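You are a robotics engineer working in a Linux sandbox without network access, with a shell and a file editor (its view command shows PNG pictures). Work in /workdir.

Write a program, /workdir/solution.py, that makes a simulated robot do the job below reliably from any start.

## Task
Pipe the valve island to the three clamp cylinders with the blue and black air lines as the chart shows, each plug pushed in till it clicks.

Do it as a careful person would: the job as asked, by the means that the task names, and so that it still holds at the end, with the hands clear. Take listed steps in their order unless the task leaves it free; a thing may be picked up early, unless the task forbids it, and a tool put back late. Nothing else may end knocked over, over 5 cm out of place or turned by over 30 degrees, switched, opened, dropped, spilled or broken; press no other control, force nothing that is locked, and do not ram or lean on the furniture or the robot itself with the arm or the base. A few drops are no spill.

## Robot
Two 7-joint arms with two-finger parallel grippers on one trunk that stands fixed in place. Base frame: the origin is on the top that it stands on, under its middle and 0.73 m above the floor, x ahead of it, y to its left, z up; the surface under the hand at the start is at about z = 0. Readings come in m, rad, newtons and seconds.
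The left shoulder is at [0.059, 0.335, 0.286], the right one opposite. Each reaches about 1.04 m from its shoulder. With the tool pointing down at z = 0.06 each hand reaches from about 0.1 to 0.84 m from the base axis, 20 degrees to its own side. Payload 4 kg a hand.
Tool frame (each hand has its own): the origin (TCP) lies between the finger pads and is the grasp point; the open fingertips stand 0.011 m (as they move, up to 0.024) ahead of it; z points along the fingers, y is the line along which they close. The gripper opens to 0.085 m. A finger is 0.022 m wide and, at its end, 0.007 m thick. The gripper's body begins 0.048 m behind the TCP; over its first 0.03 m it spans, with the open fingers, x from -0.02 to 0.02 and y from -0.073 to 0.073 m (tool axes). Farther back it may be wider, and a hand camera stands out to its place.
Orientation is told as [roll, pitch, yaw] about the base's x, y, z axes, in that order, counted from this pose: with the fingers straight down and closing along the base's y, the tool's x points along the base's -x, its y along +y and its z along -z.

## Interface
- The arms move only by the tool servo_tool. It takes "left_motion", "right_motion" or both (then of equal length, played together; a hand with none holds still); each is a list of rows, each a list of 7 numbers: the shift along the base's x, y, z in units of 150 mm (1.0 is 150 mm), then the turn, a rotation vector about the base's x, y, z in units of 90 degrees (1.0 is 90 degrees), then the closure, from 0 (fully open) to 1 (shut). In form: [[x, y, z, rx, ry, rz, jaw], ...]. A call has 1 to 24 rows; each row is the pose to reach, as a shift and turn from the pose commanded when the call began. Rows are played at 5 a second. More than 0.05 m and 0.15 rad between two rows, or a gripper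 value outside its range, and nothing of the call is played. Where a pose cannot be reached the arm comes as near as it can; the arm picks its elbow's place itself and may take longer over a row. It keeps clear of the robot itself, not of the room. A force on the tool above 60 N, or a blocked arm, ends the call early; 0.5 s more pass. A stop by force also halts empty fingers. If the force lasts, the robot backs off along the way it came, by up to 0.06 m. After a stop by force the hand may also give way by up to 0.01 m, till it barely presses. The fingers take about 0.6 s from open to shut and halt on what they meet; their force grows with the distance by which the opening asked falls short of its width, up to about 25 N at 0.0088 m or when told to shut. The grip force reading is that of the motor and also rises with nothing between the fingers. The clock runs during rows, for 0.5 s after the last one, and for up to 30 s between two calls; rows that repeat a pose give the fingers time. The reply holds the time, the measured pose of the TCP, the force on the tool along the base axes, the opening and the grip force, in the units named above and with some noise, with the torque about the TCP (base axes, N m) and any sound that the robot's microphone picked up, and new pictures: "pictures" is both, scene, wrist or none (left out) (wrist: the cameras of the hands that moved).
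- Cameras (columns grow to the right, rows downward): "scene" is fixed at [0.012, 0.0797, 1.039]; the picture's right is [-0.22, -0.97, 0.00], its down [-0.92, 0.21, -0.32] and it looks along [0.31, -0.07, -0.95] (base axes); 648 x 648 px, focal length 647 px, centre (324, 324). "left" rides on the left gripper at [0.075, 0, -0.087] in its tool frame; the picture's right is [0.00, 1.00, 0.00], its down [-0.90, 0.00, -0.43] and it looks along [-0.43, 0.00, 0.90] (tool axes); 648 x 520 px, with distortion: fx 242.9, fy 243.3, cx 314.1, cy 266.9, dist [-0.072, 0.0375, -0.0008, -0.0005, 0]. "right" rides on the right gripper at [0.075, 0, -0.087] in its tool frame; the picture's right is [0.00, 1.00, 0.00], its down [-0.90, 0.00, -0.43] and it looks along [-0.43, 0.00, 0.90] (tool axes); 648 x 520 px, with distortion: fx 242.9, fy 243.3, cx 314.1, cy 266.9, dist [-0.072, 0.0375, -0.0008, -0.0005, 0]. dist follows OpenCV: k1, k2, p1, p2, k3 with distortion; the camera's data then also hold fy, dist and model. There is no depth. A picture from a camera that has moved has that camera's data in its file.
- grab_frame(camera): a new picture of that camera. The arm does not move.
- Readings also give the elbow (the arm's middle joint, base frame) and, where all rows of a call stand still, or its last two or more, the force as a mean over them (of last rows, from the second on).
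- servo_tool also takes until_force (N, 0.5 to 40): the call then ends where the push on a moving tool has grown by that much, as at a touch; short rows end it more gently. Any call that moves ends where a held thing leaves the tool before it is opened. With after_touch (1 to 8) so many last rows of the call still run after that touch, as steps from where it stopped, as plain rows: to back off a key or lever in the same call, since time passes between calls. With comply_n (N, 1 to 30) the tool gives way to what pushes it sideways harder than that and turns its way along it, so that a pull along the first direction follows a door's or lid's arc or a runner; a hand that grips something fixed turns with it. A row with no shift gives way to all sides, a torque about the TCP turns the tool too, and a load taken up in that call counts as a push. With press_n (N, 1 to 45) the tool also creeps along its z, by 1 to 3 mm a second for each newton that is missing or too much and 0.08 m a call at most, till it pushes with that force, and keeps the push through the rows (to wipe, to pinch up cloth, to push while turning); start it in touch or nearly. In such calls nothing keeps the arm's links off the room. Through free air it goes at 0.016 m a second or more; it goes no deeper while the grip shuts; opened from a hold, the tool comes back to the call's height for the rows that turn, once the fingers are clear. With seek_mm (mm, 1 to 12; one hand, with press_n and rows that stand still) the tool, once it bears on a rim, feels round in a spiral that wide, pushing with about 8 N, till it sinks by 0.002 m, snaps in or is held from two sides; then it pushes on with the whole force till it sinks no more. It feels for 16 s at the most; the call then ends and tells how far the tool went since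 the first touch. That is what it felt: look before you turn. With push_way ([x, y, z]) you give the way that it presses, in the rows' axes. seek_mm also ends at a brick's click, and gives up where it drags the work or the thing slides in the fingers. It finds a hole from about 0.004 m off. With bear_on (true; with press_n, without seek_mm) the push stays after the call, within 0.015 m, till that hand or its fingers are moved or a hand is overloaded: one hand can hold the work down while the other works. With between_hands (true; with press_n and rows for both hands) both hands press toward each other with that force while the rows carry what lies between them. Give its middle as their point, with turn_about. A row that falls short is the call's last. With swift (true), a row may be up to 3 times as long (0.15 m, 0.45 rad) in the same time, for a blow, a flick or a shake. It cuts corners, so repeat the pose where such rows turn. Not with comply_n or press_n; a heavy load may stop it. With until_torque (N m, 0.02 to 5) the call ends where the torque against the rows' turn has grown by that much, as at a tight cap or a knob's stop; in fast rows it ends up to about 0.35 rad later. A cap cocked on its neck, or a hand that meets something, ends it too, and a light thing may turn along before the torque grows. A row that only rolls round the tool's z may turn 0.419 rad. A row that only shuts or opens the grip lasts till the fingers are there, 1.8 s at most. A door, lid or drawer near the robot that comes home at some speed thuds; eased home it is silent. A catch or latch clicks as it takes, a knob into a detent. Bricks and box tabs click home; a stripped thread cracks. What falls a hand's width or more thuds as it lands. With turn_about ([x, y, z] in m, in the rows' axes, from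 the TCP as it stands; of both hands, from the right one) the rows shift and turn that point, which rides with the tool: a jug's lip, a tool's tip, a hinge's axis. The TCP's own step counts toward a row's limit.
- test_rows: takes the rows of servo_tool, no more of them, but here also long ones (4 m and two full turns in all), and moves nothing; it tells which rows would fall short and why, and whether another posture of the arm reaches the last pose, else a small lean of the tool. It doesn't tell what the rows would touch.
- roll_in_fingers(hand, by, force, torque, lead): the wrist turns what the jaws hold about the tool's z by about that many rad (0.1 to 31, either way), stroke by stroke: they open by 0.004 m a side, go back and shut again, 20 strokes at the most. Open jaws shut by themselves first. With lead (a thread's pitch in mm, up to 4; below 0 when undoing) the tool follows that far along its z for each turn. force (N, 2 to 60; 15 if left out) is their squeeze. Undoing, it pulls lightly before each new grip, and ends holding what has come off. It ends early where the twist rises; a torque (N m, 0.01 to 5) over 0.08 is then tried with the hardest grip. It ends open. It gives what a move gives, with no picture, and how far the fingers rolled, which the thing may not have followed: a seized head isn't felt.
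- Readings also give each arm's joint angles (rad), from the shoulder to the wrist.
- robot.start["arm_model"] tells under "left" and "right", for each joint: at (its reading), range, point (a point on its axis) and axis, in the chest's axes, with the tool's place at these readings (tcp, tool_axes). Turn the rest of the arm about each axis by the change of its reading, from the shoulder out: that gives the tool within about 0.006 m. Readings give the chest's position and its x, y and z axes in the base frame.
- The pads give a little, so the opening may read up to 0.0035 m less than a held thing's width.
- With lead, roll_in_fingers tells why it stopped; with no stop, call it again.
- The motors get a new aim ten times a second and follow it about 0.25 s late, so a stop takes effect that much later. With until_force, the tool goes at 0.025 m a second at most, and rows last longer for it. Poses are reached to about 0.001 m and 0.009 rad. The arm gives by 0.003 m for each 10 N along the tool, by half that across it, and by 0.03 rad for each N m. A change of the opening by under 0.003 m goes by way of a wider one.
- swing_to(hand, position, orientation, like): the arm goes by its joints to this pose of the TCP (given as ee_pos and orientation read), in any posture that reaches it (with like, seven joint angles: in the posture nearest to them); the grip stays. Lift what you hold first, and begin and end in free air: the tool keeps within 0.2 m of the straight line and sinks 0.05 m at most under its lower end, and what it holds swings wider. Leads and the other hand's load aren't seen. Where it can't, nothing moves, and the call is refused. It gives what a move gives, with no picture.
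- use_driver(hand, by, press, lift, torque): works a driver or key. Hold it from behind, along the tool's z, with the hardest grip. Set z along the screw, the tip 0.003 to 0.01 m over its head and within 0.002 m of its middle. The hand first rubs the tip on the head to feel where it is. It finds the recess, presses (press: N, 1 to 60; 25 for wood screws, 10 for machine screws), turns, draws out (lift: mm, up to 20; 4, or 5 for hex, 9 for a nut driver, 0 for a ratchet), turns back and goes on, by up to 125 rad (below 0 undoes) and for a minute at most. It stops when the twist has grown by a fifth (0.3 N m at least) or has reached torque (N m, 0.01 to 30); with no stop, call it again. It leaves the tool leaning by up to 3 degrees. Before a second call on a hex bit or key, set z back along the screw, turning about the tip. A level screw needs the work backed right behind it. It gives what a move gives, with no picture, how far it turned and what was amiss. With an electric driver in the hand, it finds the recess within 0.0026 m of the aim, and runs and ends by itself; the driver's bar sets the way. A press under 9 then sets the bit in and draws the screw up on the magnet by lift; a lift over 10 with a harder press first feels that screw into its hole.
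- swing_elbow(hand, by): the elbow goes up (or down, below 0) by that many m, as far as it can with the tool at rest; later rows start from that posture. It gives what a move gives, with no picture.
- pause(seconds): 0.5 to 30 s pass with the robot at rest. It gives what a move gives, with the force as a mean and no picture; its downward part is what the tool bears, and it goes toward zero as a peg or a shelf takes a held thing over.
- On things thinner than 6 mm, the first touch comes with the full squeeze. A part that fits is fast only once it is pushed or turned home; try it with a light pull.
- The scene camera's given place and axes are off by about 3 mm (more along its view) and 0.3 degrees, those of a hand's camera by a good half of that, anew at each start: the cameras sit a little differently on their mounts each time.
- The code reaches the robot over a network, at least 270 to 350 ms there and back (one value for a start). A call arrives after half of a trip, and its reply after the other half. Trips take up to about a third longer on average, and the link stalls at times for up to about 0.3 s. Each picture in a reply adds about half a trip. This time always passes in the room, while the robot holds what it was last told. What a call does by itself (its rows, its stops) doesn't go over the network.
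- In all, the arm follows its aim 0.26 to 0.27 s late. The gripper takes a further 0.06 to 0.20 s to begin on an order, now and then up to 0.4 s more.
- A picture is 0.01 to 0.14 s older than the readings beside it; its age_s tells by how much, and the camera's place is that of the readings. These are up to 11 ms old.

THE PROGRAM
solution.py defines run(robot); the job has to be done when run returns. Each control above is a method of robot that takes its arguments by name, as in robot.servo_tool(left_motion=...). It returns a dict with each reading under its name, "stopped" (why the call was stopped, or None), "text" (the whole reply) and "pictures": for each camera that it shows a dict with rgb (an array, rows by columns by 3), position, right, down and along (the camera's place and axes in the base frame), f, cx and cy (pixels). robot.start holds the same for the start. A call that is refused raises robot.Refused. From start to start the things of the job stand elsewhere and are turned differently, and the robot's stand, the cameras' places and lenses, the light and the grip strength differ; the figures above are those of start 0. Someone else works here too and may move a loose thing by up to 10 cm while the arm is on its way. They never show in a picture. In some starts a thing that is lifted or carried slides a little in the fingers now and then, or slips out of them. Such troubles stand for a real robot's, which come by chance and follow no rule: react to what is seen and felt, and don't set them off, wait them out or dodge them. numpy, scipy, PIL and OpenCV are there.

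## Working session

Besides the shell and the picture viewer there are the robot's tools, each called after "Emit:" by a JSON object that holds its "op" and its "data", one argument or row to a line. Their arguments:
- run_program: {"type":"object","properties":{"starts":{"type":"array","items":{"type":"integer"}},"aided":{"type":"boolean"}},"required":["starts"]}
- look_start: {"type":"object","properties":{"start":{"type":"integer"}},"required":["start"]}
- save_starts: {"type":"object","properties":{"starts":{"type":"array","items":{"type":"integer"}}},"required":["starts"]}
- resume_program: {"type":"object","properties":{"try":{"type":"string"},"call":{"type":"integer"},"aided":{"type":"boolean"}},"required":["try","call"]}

Start 0 reads:
clock: 0.0
left_ee_pos: [0.4249, 0.1757, 0.3411]
left_orientation: [0.0, 0.0, 0.0]
left_ft_force: [0.1, -0.5, 0.4]
left_torque: [0.04, -0.01, 0.01]
left_finger_gap: 0.0852
left_gripper_force: 0.0
left_joint angles: [-0.113, 0.267, -0.675, 1.501, 0.168, 1.433, 2.574]
left_elbow: [0.1657, 0.3493, 0.6948]
right_ee_pos: [0.4414, -0.1289, 0.3035]
right_orientation: [0.0, 0.0, 0.0]
right_ft_force: [-0.8, 1.0, -0.5]
right_torque: [0.0, -0.01, 0.02]
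right_finger_gap: 0.0854
right_gripper_force: 0.1
right_joint angles: [0.012, 0.38, -0.682, 1.489, 0.243, 1.358, 2.429]
right_elbow: [0.2138, -0.3345, 0.678]
chest position: [-0.0001, -0.0001, 0.2858]
chest axes: [[1.0, 0.0, 0.0], [0.0, 1.0, 0.0], [0.0, 0.0, 1.0]]
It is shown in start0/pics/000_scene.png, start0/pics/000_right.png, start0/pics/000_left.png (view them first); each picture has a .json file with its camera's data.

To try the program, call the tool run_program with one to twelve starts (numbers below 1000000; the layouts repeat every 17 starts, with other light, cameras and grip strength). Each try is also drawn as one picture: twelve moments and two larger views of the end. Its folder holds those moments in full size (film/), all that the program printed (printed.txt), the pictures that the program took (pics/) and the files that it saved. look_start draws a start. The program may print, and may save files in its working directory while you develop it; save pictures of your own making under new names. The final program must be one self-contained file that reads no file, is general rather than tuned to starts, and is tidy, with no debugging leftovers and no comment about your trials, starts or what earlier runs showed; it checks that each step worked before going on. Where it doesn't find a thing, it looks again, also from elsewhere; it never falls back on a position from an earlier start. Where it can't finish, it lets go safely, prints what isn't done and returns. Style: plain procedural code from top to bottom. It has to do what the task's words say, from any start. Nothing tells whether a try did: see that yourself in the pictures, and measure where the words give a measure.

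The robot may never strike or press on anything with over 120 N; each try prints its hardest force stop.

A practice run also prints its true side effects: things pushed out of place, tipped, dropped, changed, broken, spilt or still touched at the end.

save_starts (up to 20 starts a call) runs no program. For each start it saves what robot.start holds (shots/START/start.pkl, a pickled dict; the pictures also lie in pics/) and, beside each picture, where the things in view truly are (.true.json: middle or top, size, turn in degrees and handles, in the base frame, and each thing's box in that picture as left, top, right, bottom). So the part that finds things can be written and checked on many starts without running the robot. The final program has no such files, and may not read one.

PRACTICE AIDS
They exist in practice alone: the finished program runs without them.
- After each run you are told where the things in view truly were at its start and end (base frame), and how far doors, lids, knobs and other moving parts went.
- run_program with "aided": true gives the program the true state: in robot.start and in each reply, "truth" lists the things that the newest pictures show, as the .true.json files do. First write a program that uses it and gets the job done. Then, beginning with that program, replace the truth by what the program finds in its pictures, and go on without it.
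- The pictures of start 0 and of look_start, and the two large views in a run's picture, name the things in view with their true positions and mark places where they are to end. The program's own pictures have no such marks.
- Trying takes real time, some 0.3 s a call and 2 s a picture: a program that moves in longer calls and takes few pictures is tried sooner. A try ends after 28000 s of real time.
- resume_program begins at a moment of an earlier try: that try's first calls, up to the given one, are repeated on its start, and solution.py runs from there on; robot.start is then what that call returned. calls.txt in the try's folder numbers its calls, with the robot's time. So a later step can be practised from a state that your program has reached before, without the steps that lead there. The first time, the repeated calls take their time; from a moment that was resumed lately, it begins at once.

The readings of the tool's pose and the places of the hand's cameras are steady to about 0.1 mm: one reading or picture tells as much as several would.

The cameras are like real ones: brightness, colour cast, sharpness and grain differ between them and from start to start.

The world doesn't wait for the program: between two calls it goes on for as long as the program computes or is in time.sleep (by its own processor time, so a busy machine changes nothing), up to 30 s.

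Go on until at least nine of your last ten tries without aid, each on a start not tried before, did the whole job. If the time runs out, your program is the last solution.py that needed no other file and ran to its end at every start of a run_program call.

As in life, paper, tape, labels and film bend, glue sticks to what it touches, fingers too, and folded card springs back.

```bash
cd /workdir; ls -laR . | head -50; cat start0/pics/*.json; nproc; free -g; python3 -V
```

```text
.:
total 16
drwxr-xr-x  4 agent agent 4096 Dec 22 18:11 .
drwxr-xr-x 22 root  root  4096 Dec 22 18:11 ..
drwxr-xr-x  2 agent agent 4096 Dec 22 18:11 pics
drwxr-xr-x  3 agent agent 4096 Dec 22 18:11 start0

./pics:
total 8
drwxr-xr-x 2 agent agent 4096 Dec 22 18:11 .
drwxr-xr-x 4 agent agent 4096 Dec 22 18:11 ..

./start0:
total 12
drwxr-xr-x 3 agent agent 4096 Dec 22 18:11 .
drwxr-xr-x 4 agent agent 4096 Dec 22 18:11 ..
drwxr-xr-x 2 agent agent 4096 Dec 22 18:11 pics

./start0/pics:
total 1396
drwxr-xr-x 2 agent agent   4096 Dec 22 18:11 .
drwxr-xr-x 3 agent agent   4096 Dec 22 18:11 ..
-rw-r--r-- 1 agent agent    270 Jan  1  1970 000_left.json
-rw-r--r-- 1 agent agent 425595 Jan  1  1970 000_left.png
-rw-r--r-- 1 agent agent    273 Jan  1  1970 000_right.json
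-rw-r--r-- 1 agent agent 434301 Jan  1  1970 000_right.png
-rw-r--r-- 1 agent agent    196 Jan  1  1970 000_scene.json
-rw-r--r-- 1 agent agent 544538 Jan  1  1970 000_scene.png
{"position": [0.3499, 0.1754, 0.4294], "right": [-0.0007, 1.0, 0.0005], "down": [0.9028, 0.0005, 0.43], "along": [0.43, 0.0007, -0.9028], "f": 242.9, "cx": 314.1, "cy": 266.9, "fy": 243.3, "dist": [-0.072, 0.0375, -0.0008, -0.0005, 0], "model": "radial", "age_s": 0.043}{"position": [0.366, -0.1289, 0.3909], "right": [-0.0008, 1.0, 0.0004], "down": [0.9029, 0.0005, 0.4299], "along": [0.4299, 0.0007, -0.9029], "f": 242.9, "cx": 314.1, "cy": 266.9, "fy": 243.3, "dist": [-0.072, 0.0375, -0.0008, -0.0005, 0], "model": "radial", "age_s": 0.04}{"position": [0.012, 0.0797, 1.039], "right": [-0.2243, -0.9745, 0.0], "down": [-0.9244, 0.2128, -0.3166], "along": [0.3085, -0.071, -0.9486], "f": 646.7, "cx": 324.0, "cy": 324.0, "age_s": 0.032}2
               total        used        free      shared  buff/cache   available
Mem:               3           0           3           0           0           3
Swap:              0           0           0
Python 3.13.15
```

View /workdir/start0/pics/000_scene.png

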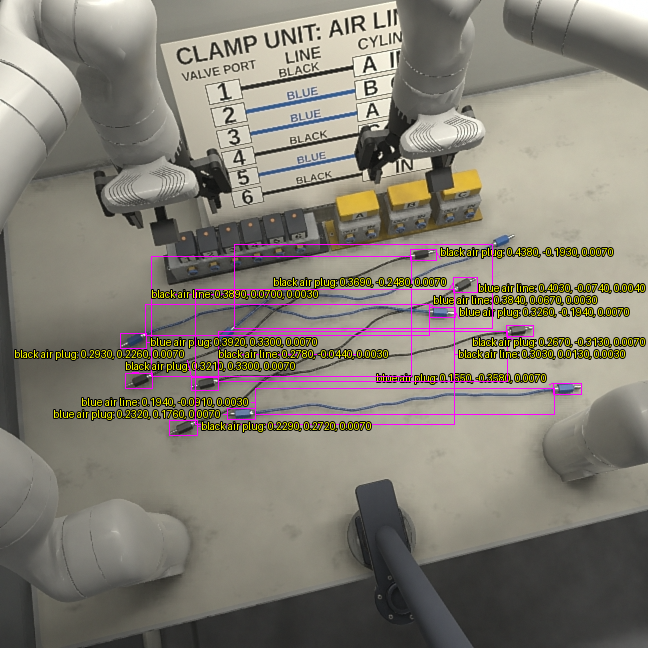

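View /workdir/start0/pics/000_right.png

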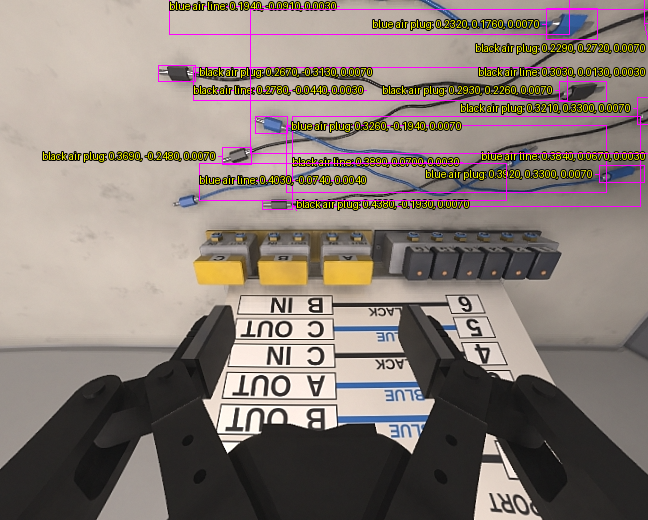

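View /workdir/start0/pics/000_left.png

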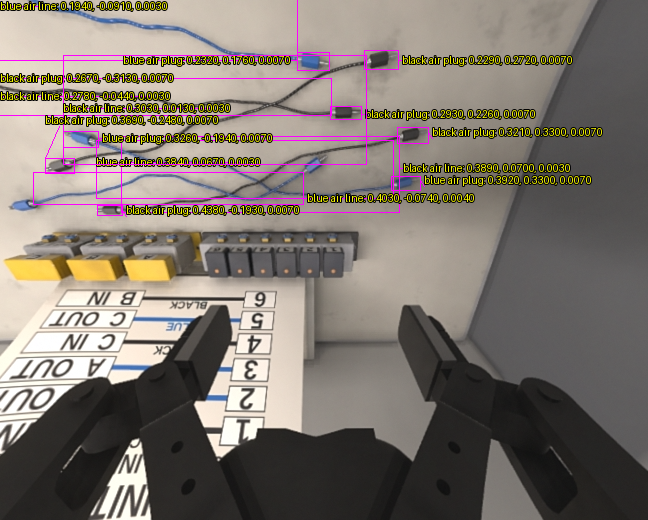

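Emit:
{"op": "save_starts", "data": {
  "starts": [0,1,2,3,4,5,6,7,8,9,10,11,12,13,14,15,16]
}}

```text
shots/0: start.pkl, pics/000_scene.true.json, pics/000_right.true.json, pics/000_left.true.json
shots/1: start.pkl, pics/000_scene.true.json, pics/000_right.true.json, pics/000_left.true.json
shots/2: start.pkl, pics/000_scene.true.json, pics/000_right.true.json, pics/000_left.true.json
shots/3: start.pkl, pics/000_scene.true.json, pics/000_right.true.json, pics/000_left.true.json
shots/4: start.pkl, pics/000_scene.true.json, pics/000_right.true.json, pics/000_left.true.json
shots/5: start.pkl, pics/000_scene.true.json, pics/000_right.true.json, pics/000_left.true.json
shots/6: start.pkl, pics/000_scene.true.json, pics/000_right.true.json, pics/000_left.true.json
shots/7: start.pkl, pics/000_scene.true.json, pics/000_right.true.json, pics/000_left.true.json
shots/8: start.pkl, pics/000_scene.true.json, pics/000_right.true.json, pics/000_left.true.json
shots/9: start.pkl, pics/000_scene.true.json, pics/000_right.true.json, pics/000_left.true.json
shots/10: start.pkl, pics/000_scene.true.json, pics/000_right.true.json, pics/000_left.true.json
shots/11: start.pkl, pics/000_scene.true.json, pics/000_right.true.json, pics/000_left.true.json
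shots/12: start.pkl, pics/000_scene.true.json, pics/000_right.true.json, pics/000_left.true.json
shots/13: start.pkl, pics/000_scene.true.json, pics/000_right.true.json, pics/000_left.true.json
shots/14: start.pkl, pics/000_scene.true.json, pics/000_right.true.json, pics/000_left.true.json
shots/15: start.pkl, pics/000_scene.true.json, pics/000_right.true.json, pics/000_left.true.json
shots/16: start.pkl, pics/000_scene.true.json, pics/000_right.true.json, pics/000_left.true.json
```

```bash
cd /workdir; ls -la shots/0 shots/0/pics; cat shots/0/pics/000_scene.true.json; python3 -c "
import pickle
s=pickle.load(open('shots/0/start.pkl','rb'))
for k,v in s.items():
    if k=='pictures':
        for c,p in v.items():
            print(c,{a:(b if a!='rgb' else b.shape) for a,b in p.items()})
    else: print(k,repr(v))
"; pip list 2>/dev/null; which gcc g++ cc
```

```text
shots/0:
total 3224
drwxr-xr-x  3 agent agent    4096 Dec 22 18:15 .
drwxr-xr-x 19 agent agent    4096 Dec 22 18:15 ..
drwxr-xr-x  2 agent agent    4096 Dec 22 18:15 pics
-rw-r--r--  1 agent agent 3286346 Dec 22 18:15 start.pkl

shots/0/pics:
total 1376
drwxr-xr-x 2 agent agent   4096 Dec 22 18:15 .
drwxr-xr-x 3 agent agent   4096 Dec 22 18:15 ..
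-rw-r--r-- 1 agent agent    270 Jan  1  1970 000_left.json
-rw-r--r-- 1 agent agent 412495 Jan  1  1970 000_left.png
-rw-r--r-- 1 agent agent   3006 Jan  1  1970 000_left.true.json
-rw-r--r-- 1 agent agent    273 Jan  1  1970 000_right.json
-rw-r--r-- 1 agent agent 424245 Jan  1  1970 000_right.png
-rw-r--r-- 1 agent agent   3009 Jan  1  1970 000_right.true.json
-rw-r--r-- 1 agent agent    196 Jan  1  1970 000_scene.json
-rw-r--r-- 1 agent agent 533698 Jan  1  1970 000_scene.png
-rw-r--r-- 1 agent agent   3050 Jan  1  1970 000_scene.true.json
{"time_s": 0.0, "things": [{"name": "blue air line", "centre": [0.194, -0.091, 0.003], "corners": [[0.229, 0.152, 0.007], [0.158, -0.333, 0.007], [0.158, -0.333, 0.007], [0.229, 0.152, 0.007]], "top_z": 0.007, "box": [255, 388, 554, 414]}, {"name": "blue air plug", "centre": [0.232, 0.176, 0.007], "size": [0.016, 0.014, 0.038], "yaw": -8.0, "tilt": 90, "foot_top_z": [0.0, 0.014], "box": [227, 408, 255, 419]}, {"name": "blue air plug", "centre": [0.155, -0.358, 0.007], "size": [0.016, 0.014, 0.038], "yaw": 172.0, "tilt": 90, "foot_top_z": [0.0, 0.014], "box": [553, 383, 581, 394]}, {"name": "black air line", "centre": [0.389, 0.07, 0.003], "corners": [[0.327, 0.306, 0.007], [0.327, 0.306, 0.007], [0.438, -0.168, 0.007], [0.438, -0.168, 0.007]], "top_z": 0.007, "box": [151, 256, 411, 376]}, {"name": "black air plug", "centre": [0.321, 0.33, 0.007], "size": [0.016, 0.014, 0.038], "yaw": 12.0, "tilt": 90, "foot_top_z": [0.0, 0.014], "box": [125, 373, 152, 388]}, {"name": "black air plug", "centre": [0.438, -0.193, 0.007], "size": [0.016, 0.014, 0.038], "yaw": -180.0, "tilt": 90, "foot_top_z": [0.0, 0.014], "box": [410, 249, 436, 260]}, {"name": "black air line", "centre": [0.278, -0.044, 0.003], "corners": [[0.294, 0.201, 0.007], [0.269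, -0.288, 0.007], [0.269, -0.288, 0.007], [0.294, 0.201, 0.007]], "top_z": 0.007, "box": [218, 331, 507, 381]}, {"name": "black air plug", "centre": [0.293, 0.226, 0.007], "size": [0.016, 0.014, 0.038], "yaw": 2.0, "tilt": 90, "foot_top_z": [0.0, 0.014], "box": [191, 377, 218, 390]}, {"name": "black air plug", "centre": [0.267, -0.313, 0.007], "size": [0.016, 0.014, 0.038], "yaw": 177.0, "tilt": 90, "foot_top_z": [0.0, 0.014], "box": [506, 325, 533, 336]}, {"name": "blue air line", "centre": [0.384, 0.067, 0.003], "corners": [[0.399, 0.306, 0.007], [0.332, -0.17, 0.008], [0.332, -0.17, 0.008], [0.399, 0.306, 0.007]], "top_z": 0.008, "box": [145, 304, 429, 335]}, {"name": "blue air plug", "centre": [0.392, 0.33, 0.007], "size": [0.016, 0.014, 0.038], "yaw": 16.0, "tilt": 90, "foot_top_z": [0.0, 0.014], "box": [120, 333, 146, 348]}, {"name": "blue air plug", "centre": [0.326, -0.194, 0.007], "size": [0.016, 0.014, 0.038], "yaw": 164.0, "tilt": 87, "foot_top_z": [-0.001, 0.015], "box": [429, 307, 455, 317]}, {"name": "black air line", "centre": [0.303, 0.013, 0.003], "corners": [[0.233, 0.247, 0.007], [0.233, 0.247, 0.007], [0.362, -0.224, 0.007], [0.362, -0.224, 0.007]], "top_z": 0.007, "box": [195, 289, 454, 424]}, {"name": "black air plug", "centre": [0.229, 0.272, 0.007], "size": [0.016, 0.014, 0.038], "yaw": 11.0, "tilt": 90, "foot_top_z": [0.0, 0.014], "box": [169, 420, 197, 435]}, {"name": "black air plug", "centre": [0.369, -0.248, 0.007], "size": [0.016, 0.014, 0.038], "yaw": -164.0, "tilt": 90, "foot_top_z": [0.0, 0.014], "box": [453, 277, 477, 292]}, {"name": "blue air line", "centre": [0.403, -0.074, 0.004], "corners": [[0.378, 0.158, 0.008], [0.378, 0.158, 0.008], [0.428, -0.313, 0.007], [0.428, -0.313, 0.007]], "top_z": 0.008, "box": [234, 244, 492, 328]}]}stopped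 None
text 'clock: 0.0\nleft_ee_pos: [0.4249, 0.1757, 0.3411]\nleft_orientation: [0.0, 0.0, 0.0]\nleft_ft_force: [0.1, -0.5, 0.4]\nleft_torque: [0.04, -0.01, 0.01]\nleft_finger_gap: 0.0852\nleft_gripper_force: 0.0\nleft_joint angles: [-0.113, 0.267, -0.675, 1.501, 0.168, 1.433, 2.574]\nleft_elbow: [0.1657, 0.3493, 0.6948]\nright_ee_pos: [0.4414, -0.1289, 0.3035]\nright_orientation: [0.0, 0.0, 0.0]\nright_ft_force: [-0.8, 1.0, -0.5]\nright_torque: [0.0, -0.01, 0.02]\nright_finger_gap: 0.0854\nright_gripper_force: 0.1\nright_joint angles: [0.012, 0.38, -0.682, 1.489, 0.243, 1.358, 2.429]\nright_elbow: [0.2138, -0.3345, 0.678]\nchest position: [-0.0001, -0.0001, 0.2858]\nchest axes: [[1.0, 0.0, 0.0], [0.0, 1.0, 0.0], [0.0, 0.0, 1.0]]'
clock 0.0
left_ee_pos [0.4249, 0.1757, 0.3411]
left_orientation [0.0, 0.0, 0.0]
left_ft_force [0.1, -0.5, 0.4]
left_torque [0.04, -0.01, 0.01]
left_finger_gap 0.0852
left_gripper_force 0.0
left_joint angles [-0.113, 0.267, -0.675, 1.501, 0.168, 1.433, 2.574]
left_elbow [0.1657, 0.3493, 0.6948]
right_ee_pos [0.4414, -0.1289, 0.3035]
right_orientation [0.0, 0.0, 0.0]
right_ft_force [-0.8, 1.0, -0.5]
right_torque [0.0, -0.01, 0.02]
right_finger_gap 0.0854
right_gripper_force 0.1
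right_joint angles [0.012, 0.38, -0.682, 1.489, 0.243, 1.358, 2.429]
right_elbow [0.2138, -0.3345, 0.678]
chest position [-0.0001, -0.0001, 0.2858]
chest axes [[1.0, 0.0, 0.0], [0.0, 1.0, 0.0], [0.0, 0.0, 1.0]]
scene {'position': array([0.012 , 0.0797, 1.039 ]), 'right': array([-0.2243, -0.9745,  0.    ]), 'down': array([-0.9244,  0.2128, -0.3166]), 'along': array([ 0.3085, -0.071 , -0.9486]), 'f': 646.7, 'cx': 324.0, 'cy': 324.0, 'age_s': 0.032, 'rgb': (648, 648, 3)}
right {'position': array([ 0.366 , -0.1289,  0.3909]), 'right': array([-8.e-04,  1.e+00,  4.e-04]), 'down': array([9.029e-01, 5.000e-04, 4.299e-01]), 'along': array([ 4.299e-01,  7.000e-04, -9.029e-01]), 'f': 242.9, 'cx': 314.1, 'cy': 266.9, 'fy': 243.3, 'dist': array([-0.072 ,  0.0375, -0.0008, -0.0005,  0.    ]), 'model': 'radial', 'age_s': 0.04, 'rgb': (520, 648, 3)}
left {'position': array([0.3499, 0.1754, 0.4294]), 'right': array([-7.e-04,  1.e+00,  5.e-04]), 'down': array([9.028e-01, 5.000e-04, 4.300e-01]), 'along': array([ 4.300e-01,  7.000e-04, -9.028e-01]), 'f': 242.9, 'cx': 314.1, 'cy': 266.9, 'fy': 243.3, 'dist': array([-0.072 ,  0.0375, -0.0008, -0.0005,  0.    ]), 'model': 'radial', 'age_s': 0.043, 'rgb': (520, 648, 3)}
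arm_model {'left': {'at': [-0.11362, 0.26704, -0.67562, 1.50029, 0.16738, 1.43274, 2.57384], 'range': [[-3.05433, 3.05433], [-2.19911, 2.19911], [-3.05433, 3.05433], [0.03491, 2.53073], [-3.05433, 3.05433], [-2.04204, 2.04204], [-3.05433, 3.05433]], 'point': [[0.06, 0.33, -0.1283], [0.0594, 0.3353, 0.0], [0.1138, 0.348, 0.203], [0.1657, 0.3489, 0.4069], [0.3365, 0.2325, 0.3794], [0.4249, 0.1759, 0.3648], [0.4248, 0.1758, 0.1973]], 'axis': [[0.0, 0.0, -1.0], [-0.1134, 0.9936, 0.0], [0.2621, 0.0299, 0.9646], [0.5109, 0.8437, -0.165], [0.8352, -0.5326, -0.1374], [0.5377, 0.8431, 0.0], [0.0002, -0.0001, -1.0]], 'slides': [False, False, False, False, False, False, False], 'tcp': [0.4248, 0.1758, 0.0553], 'tool_axes': [[-1.0, 0.0, -0.0002], [0.0, 1.0, -0.0001], [0.0002, -0.0001, -1.0]]}, 'right': {'at': [0.01274, 0.38083, -0.68295, 1.48894, 0.24243, 1.35787, 2.42967], 'range': [[-3.05433, 3.05433], [-2.19911, 2.19911], [-3.05433, 3.05433], [0.03491, 2.53073], [-3.05433, 3.05433], [-2.04204, 2.04204], [-3.05433, 3.05433]], 'point': [[0.06, -0.33, -0.1283], [0.0601, -0.3354, 0.0], [0.1383, -0.3407, 0.1953], [0.2127, -0.3348, 0.3921], [0.3632, -0.1969, 0.3496], [0.4415, -0.1291, 0.3272], [0.4413, -0.129, 0.1597]], 'axis': [[0.0, 0.0, 1.0], [-0.0128, 0.9999, 0.0], [-0.3717, -0.0048, -0.9284], [-0.5958, 0.7681, 0.2346], [-0.74, -0.6385, 0.2114], [-0.6533, 0.7571, 0.0], [0.0, 0.0, 1.0]], 'slides': [False, False, False, False, False, False, False], 'tcp': [0.4413, -0.129, 0.0177], 'tool_axes': [[-1.0, -0.0001, 0.0], [-0.0001, 1.0, 0.0], [0.0, 0.0, -1.0]]}}which: no gcc in (/usr/local/sbin:/usr/local/bin:/usr/sbin:/usr/bin:/sbin:/bin)
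which: no g++ in (/usr/local/sbin:/usr/local/bin:/usr/sbin:/usr/bin:/sbin:/bin)
which: no cc in (/usr/local/sbin:/usr/local/bin:/usr/sbin:/usr/bin:/sbin:/bin)
```

View /workdir/shots/0/pics/000_scene.png

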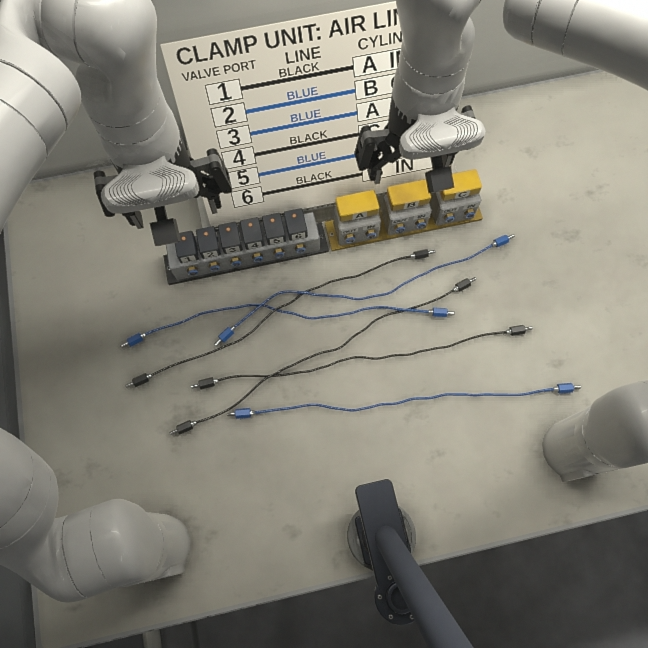

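View /workdir/v/m0.png

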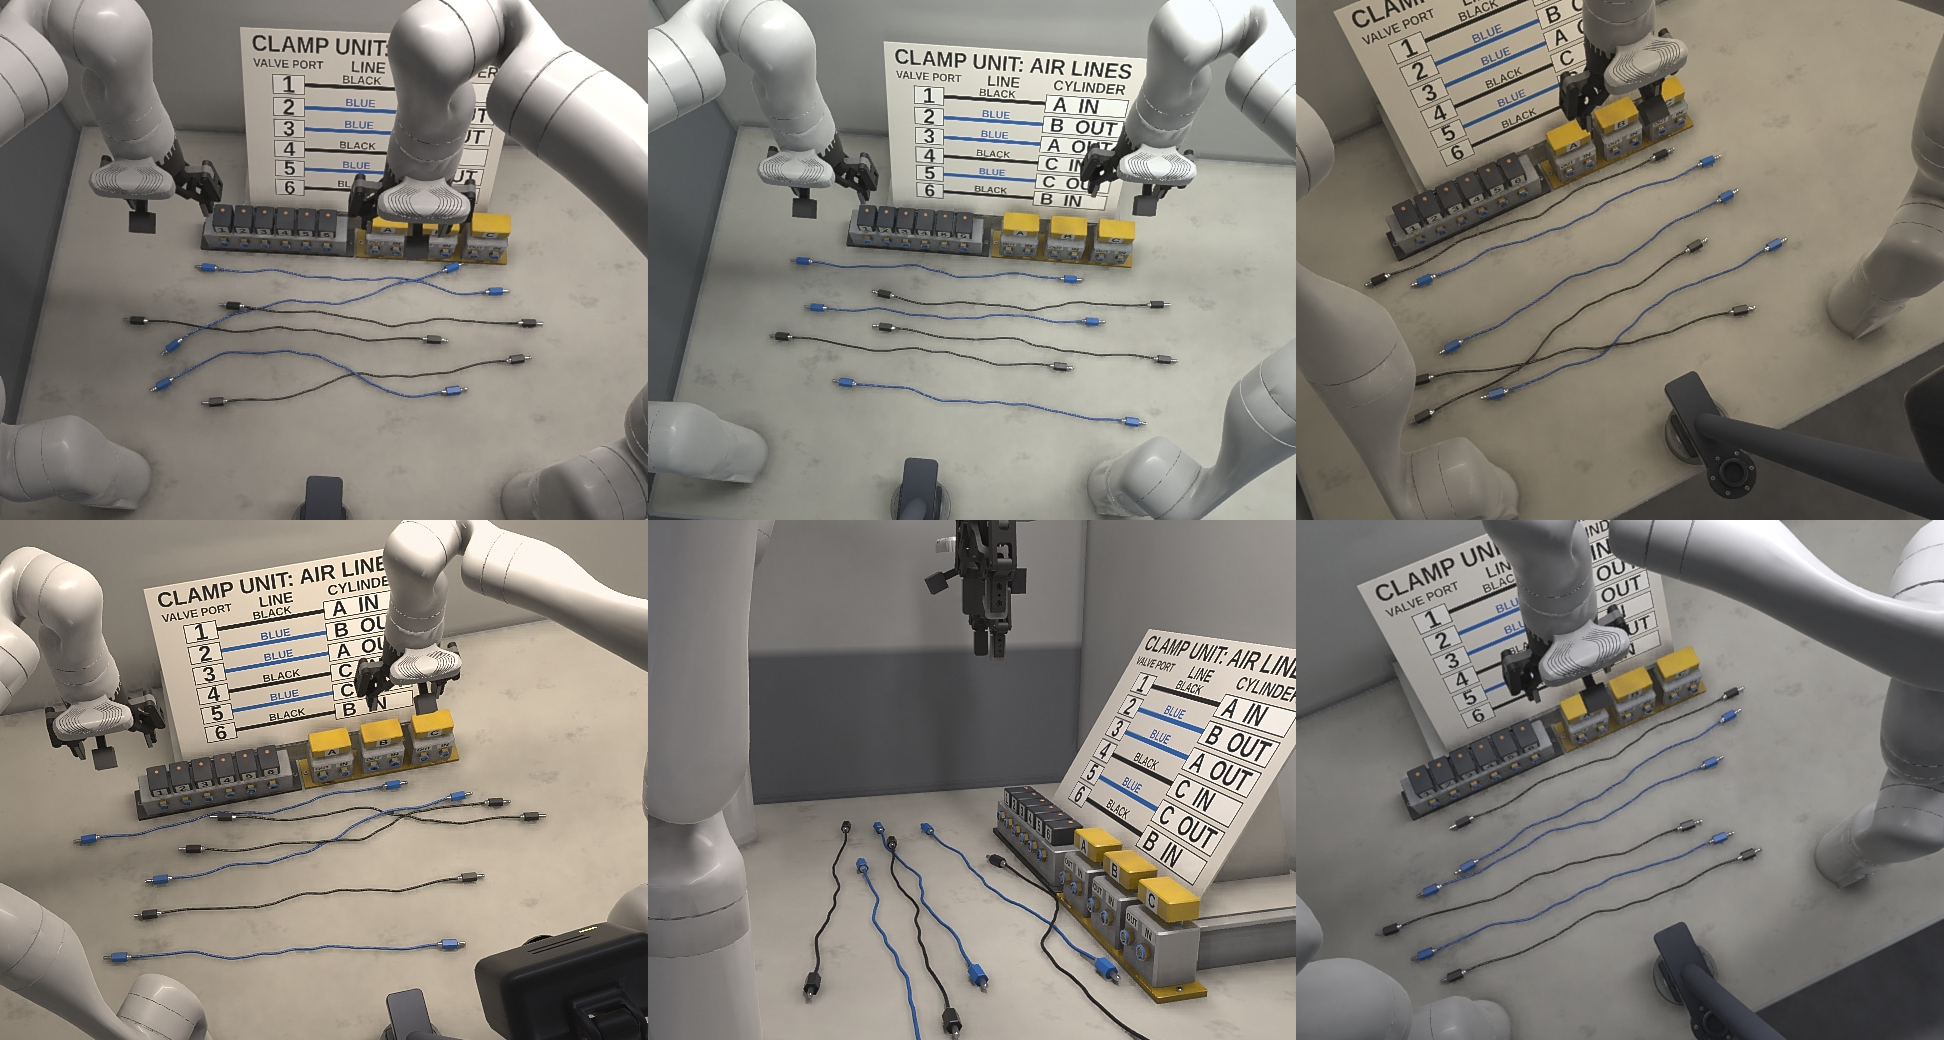

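View /workdir/v/m1.png

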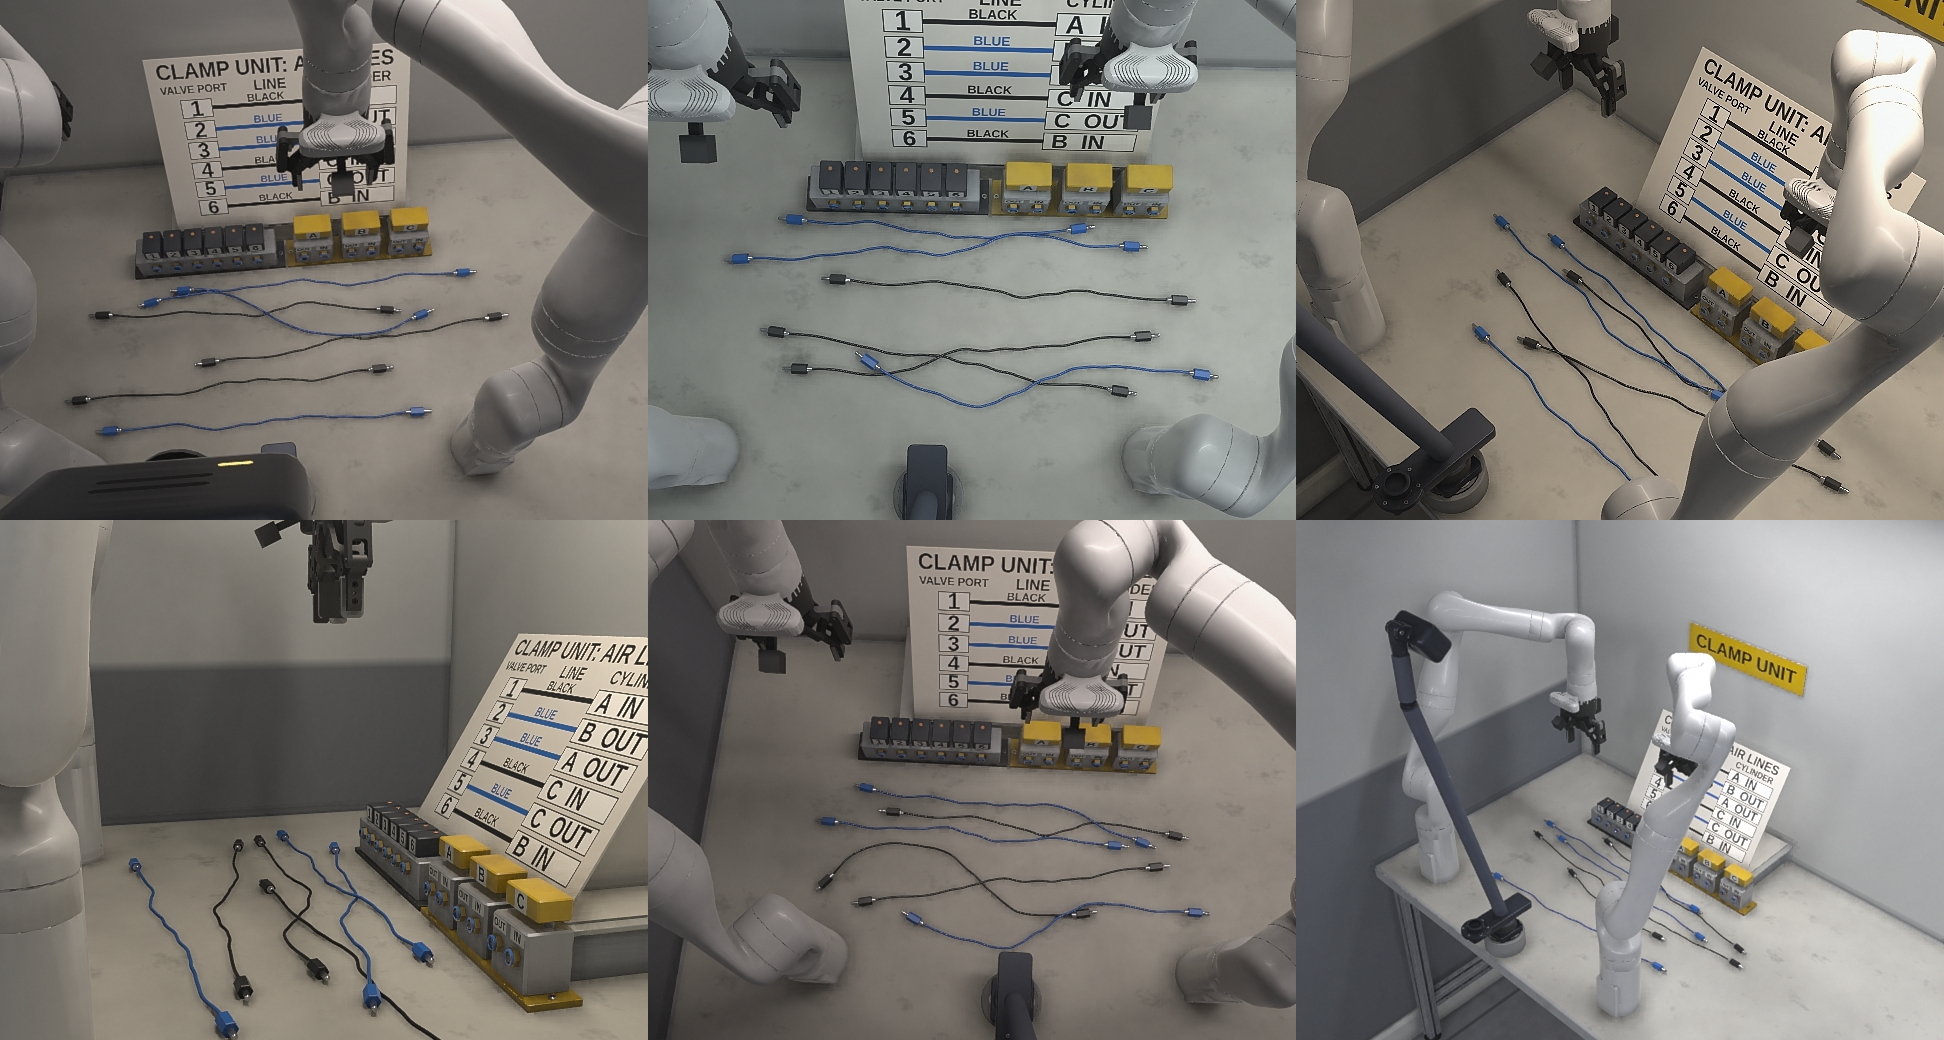

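View /workdir/v/z.png

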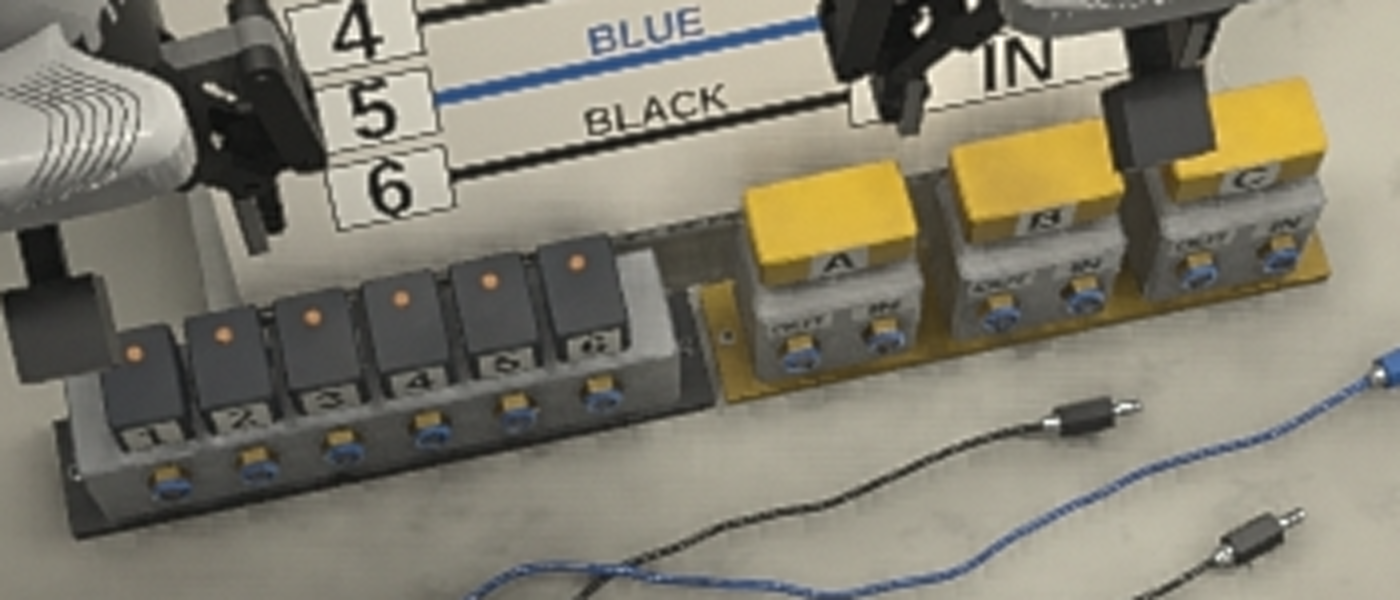

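```bash
cd /workdir; python3 -c "
import cv2,numpy as np,json,pickle
for i in range(17):
    s=pickle.load(open(f'shots/{i}/start.pkl','rb'))
    print(i,s['left_ee_pos'],s['left_orientation'],s['right_ee_pos'],s['right_orientation'],s['chest position'],s['chest axes'][0],'cam',s['pictures']['scene']['position'],s['pictures']['scene']['f'],s['pictures']['left']['f'],s['pictures']['left']['rgb'].shape,s['pictures']['left'].get('dist'))
    names=set()
    pl={}
    for c in ['scene','left','right']:
        t=json.load(open(f'shots/{i}/pics/000_{c}.true.json'))
        for th in t['things']:
            names.add(th['name'])
            if 'plug' in th['name']: pl[tuple(th['centre'])]=(th['name'][:5],th['yaw'],th['tilt'])
    print('   ',names if len(names)!=4 else '',len(pl), 'x',min(p[0] for p in pl),max(p[0] for p in pl),'y',min(p[1] for p in pl),max(p[1] for p in pl),'z',min(p[2] for p in pl),max(p[2] for p in pl), sorted(v[2] for v in pl.values())[:3])
ims=[cv2.resize(cv2.imread(f'shots/{i}/pics/000_right.png')[::-1,::-1],None,fx=.6,fy=.6,interpolation=cv2.INTER_AREA) for i in range(1,17)]
cv2.imwrite('v/r.png',np.vstack([np.hstack(ims[4*k:4*k+4]) for k in range(4)]))
"
```

```text
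0 [0.4249, 0.1757, 0.3411] [0.0, 0.0, 0.0] [0.4414, -0.1289, 0.3035] [0.0, 0.0, 0.0] [-0.0001, -0.0001, 0.2858] [1.0, 0.0, 0.0] cam [0.012  0.0797 1.039 ] 646.7 242.9 (520, 648, 3) [-0.072   0.0375 -0.0008 -0.0005  0.    ]
     10 x 0.155 0.438 y -0.358 0.33 z 0.007 0.007 [87, 90, 90]
1 [0.401, 0.2251, 0.3026] [0.0, 0.0, 0.0] [0.3661, -0.0859, 0.3419] [0.0, 0.0, 0.0] [0.0, 0.0002, 0.2858] [1.0, 0.0, 0.0] cam [-0.0118 -0.0094  1.0305] 610.7 242.9 (520, 648, 3) [-0.072   0.0375 -0.0008 -0.0005  0.    ]
     10 x 0.194 0.47 y -0.352 0.356 z 0.007 0.007 [87, 88, 89]
2 [0.4323, 0.1569, 0.2984] [0.0, 0.0, 0.0] [0.4684, -0.2754, 0.3044] [0.0, 0.0, 0.0] [-0.0002, -0.0, 0.2859] [1.0, 0.0, 0.0] cam [ 0.0044 -0.0887  1.0652] 581.5 242.9 (520, 648, 3) [-0.072   0.0375 -0.0008 -0.0005  0.    ]
     10 x 0.177 0.445 y -0.428 0.304 z 0.007 0.007 [90, 90, 90]
3 [0.5337, 0.4874, 0.2815] [0.0, 0.0, 0.0] [0.3718, -0.0566, 0.3464] [0.0, 0.0, 0.0] [0.0001, 0.0001, 0.2857] [1.0, 0.0, 0.0] cam [-0.0828  0.1767  1.1088] 705.7 242.9 (520, 648, 3) [-0.072   0.0375 -0.0008 -0.0005  0.    ]
     10 x 0.14 0.464 y -0.276 0.376 z 0.007 0.007 [90, 90, 90]
4 [0.4319, 0.3304, 0.3302] [0.0, -0.001, 0.002] [0.4525, -0.0817, 0.287] [0.0, 0.0, 0.0] [-0.0, 0.0002, 0.286] [1.0, 0.0, 0.0] cam [-0.2326  0.1798  1.3786] 890.2 242.9 (520, 648, 3) [-0.072   0.0375 -0.0008 -0.0005  0.    ]
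     10 x 0.156 0.462 y -0.308 0.448 z 0.007 0.007 [90, 90, 90]
5 [0.4756, 0.263, 0.2906] [0.0, 0.0, 0.0] [0.3651, -0.0908, 0.3712] [0.0, 0.0, 0.0] [0.0001, -0.0001, 0.2857] [1.0, 0.0, 0.0] cam [ 0.1255 -0.9189  0.4045] 786.5 242.9 (520, 648, 3) [-0.072   0.0375 -0.0008 -0.0005  0.    ]
     10 x 0.154 0.447 y -0.408 0.333 z 0.007 0.007 [89, 90, 90]
6 [0.4274, 0.4473, 0.3102] [0.0, 0.0, 0.0] [0.376, 0.0046, 0.3808] [0.0, 0.0, 0.0] [0.0001, 0.0002, 0.2859] [1.0, 0.0, 0.0] cam [0.017  0.1047 1.1085] 664.0 242.9 (520, 648, 3) [-0.072   0.0375 -0.0008 -0.0005  0.    ]
     10 x 0.131 0.406 y -0.306 0.412 z 0.007 0.007 [90, 90, 90]
7 [0.5537, 0.3384, 0.2764] [0.0, 0.0, 0.0] [0.3594, -0.111, 0.3744] [0.0, 0.0, 0.0] [0.0001, -0.0001, 0.2858] [1.0, 0.0, 0.0] cam [-0.1297 -0.0499  1.0574] 621.9 242.9 (520, 648, 3) [-0.072   0.0375 -0.0008 -0.0005  0.    ]
     10 x 0.128 0.398 y -0.412 0.351 z 0.007 0.007 [90, 90, 90]
8 [0.4162, 0.1962, 0.3696] [0.0, -0.002, 0.0] [0.4957, -0.2231, 0.2859] [0.0, -0.002, -0.002] [0.0001, -0.0001, 0.2857] [1.0, 0.0, 0.0] cam [ 0.0785 -0.0482  1.0829] 714.8 242.9 (520, 648, 3) [-0.072   0.0375 -0.0008 -0.0005  0.    ]
     10 x 0.157 0.411 y -0.413 0.308 z 0.007 0.007 [89, 90, 90]
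9 [0.4964, 0.2217, 0.3054] [0.0, -0.002, 0.0] [0.4869, -0.2417, 0.311] [0.0, 0.0, 0.0] [-0.0002, 0.0001, 0.2858] [1.0, 0.0, 0.0] cam [-0.2511 -0.5819  1.2186] 890.2 242.9 (520, 648, 3) [-0.072   0.0375 -0.0008 -0.0005  0.    ]
     10 x 0.174 0.434 y -0.406 0.348 z 0.007 0.007 [88, 89, 90]
10 [0.4226, 0.1808, 0.3514] [0.0, 0.0, 0.0] [0.3682, -0.0766, 0.3579] [0.0, 0.0, 0.0] [0.0, -0.0001, 0.2858] [1.0, 0.0, 0.0] cam [ 0.1361 -0.9383  0.3486] 837.8 242.9 (520, 648, 3) [-0.072   0.0375 -0.0008 -0.0005  0.    ]
     10 x 0.15 0.451 y -0.431 0.336 z 0.007 0.007 [88, 90, 90]
11 [0.4412, 0.3175, 0.3527] [0.0, -0.002, 0.0] [0.3742, -0.0378, 0.3262] [0.0, 0.0, 0.0] [-0.0001, -0.0001, 0.2858] [1.0, 0.0, 0.0] cam [-0.0147  0.0654  1.0747] 609.8 242.9 (520, 648, 3) [-0.072   0.0375 -0.0008 -0.0005  0.    ]
     10 x 0.136 0.329 y -0.328 0.352 z 0.007 0.007 [90, 90, 90]
12 [0.4312, 0.1592, 0.3066] [0.0, 0.0, 0.0] [0.4159, -0.1955, 0.3446] [0.0, 0.0, 0.0] [-0.0001, -0.0002, 0.2858] [1.0, 0.0, 0.0] cam [-0.934  -1.2721  1.5411] 890.2 242.9 (520, 648, 3) [-0.072   0.0375 -0.0008 -0.0005  0.    ]
     10 x 0.146 0.455 y -0.457 0.261 z 0.007 0.007 [90, 90, 90]
13 [0.392, 0.24, 0.3702] [0.0, 0.0, -0.001] [0.4351, -0.149, 0.3215] [0.0, 0.0, 0.0] [0.0002, -0.0, 0.286] [1.0, 0.0, 0.0] cam [ 0.1126 -0.8178  0.6546] 702.0 242.9 (520, 648, 3) [-0.072   0.0375 -0.0008 -0.0005  0.    ]
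     10 x 0.148 0.376 y -0.383 0.299 z 0.007 0.007 [89, 90, 90]
14 [0.4416, 0.1281, 0.3329] [0.0, 0.0, 0.0] [0.4541, -0.2988, 0.3314] [0.0, -0.002, 0.0] [0.0002, 0.0001, 0.2858] [1.0, 0.0, 0.0] cam [ 0.0644 -0.8679  0.7109] 699.0 242.9 (520, 648, 3) [-0.072   0.0375 -0.0008 -0.0005  0.    ]
     10 x 0.197 0.464 y -0.514 0.186 z 0.007 0.007 [88, 89, 90]
15 [0.4494, 0.3056, 0.3493] [0.0, -0.002, 0.0] [0.3696, -0.07, 0.3776] [0.0, 0.0, 0.0] [0.0002, -0.0, 0.2858] [1.0, 0.0, 0.0] cam [ 0.086  -0.6684  0.7242] 694.3 242.9 (520, 648, 3) [-0.072   0.0375 -0.0008 -0.0005  0.    ]
     10 x 0.175 0.444 y -0.31 0.321 z 0.007 0.007 [90, 90, 90]
16 [0.4442, 0.3131, 0.3429] [0.0, -0.002, 0.0] [0.3669, -0.0829, 0.329] [0.0, -0.002, 0.0] [0.0, -0.0, 0.2859] [1.0, 0.0, 0.0] cam [-0.4388 -1.318   0.9852] 890.2 242.9 (520, 648, 3) [-0.072   0.0375 -0.0008 -0.0005  0.    ]
     10 x 0.162 0.464 y -0.351 0.339 z 0.007 0.007 [89, 89, 89]
```

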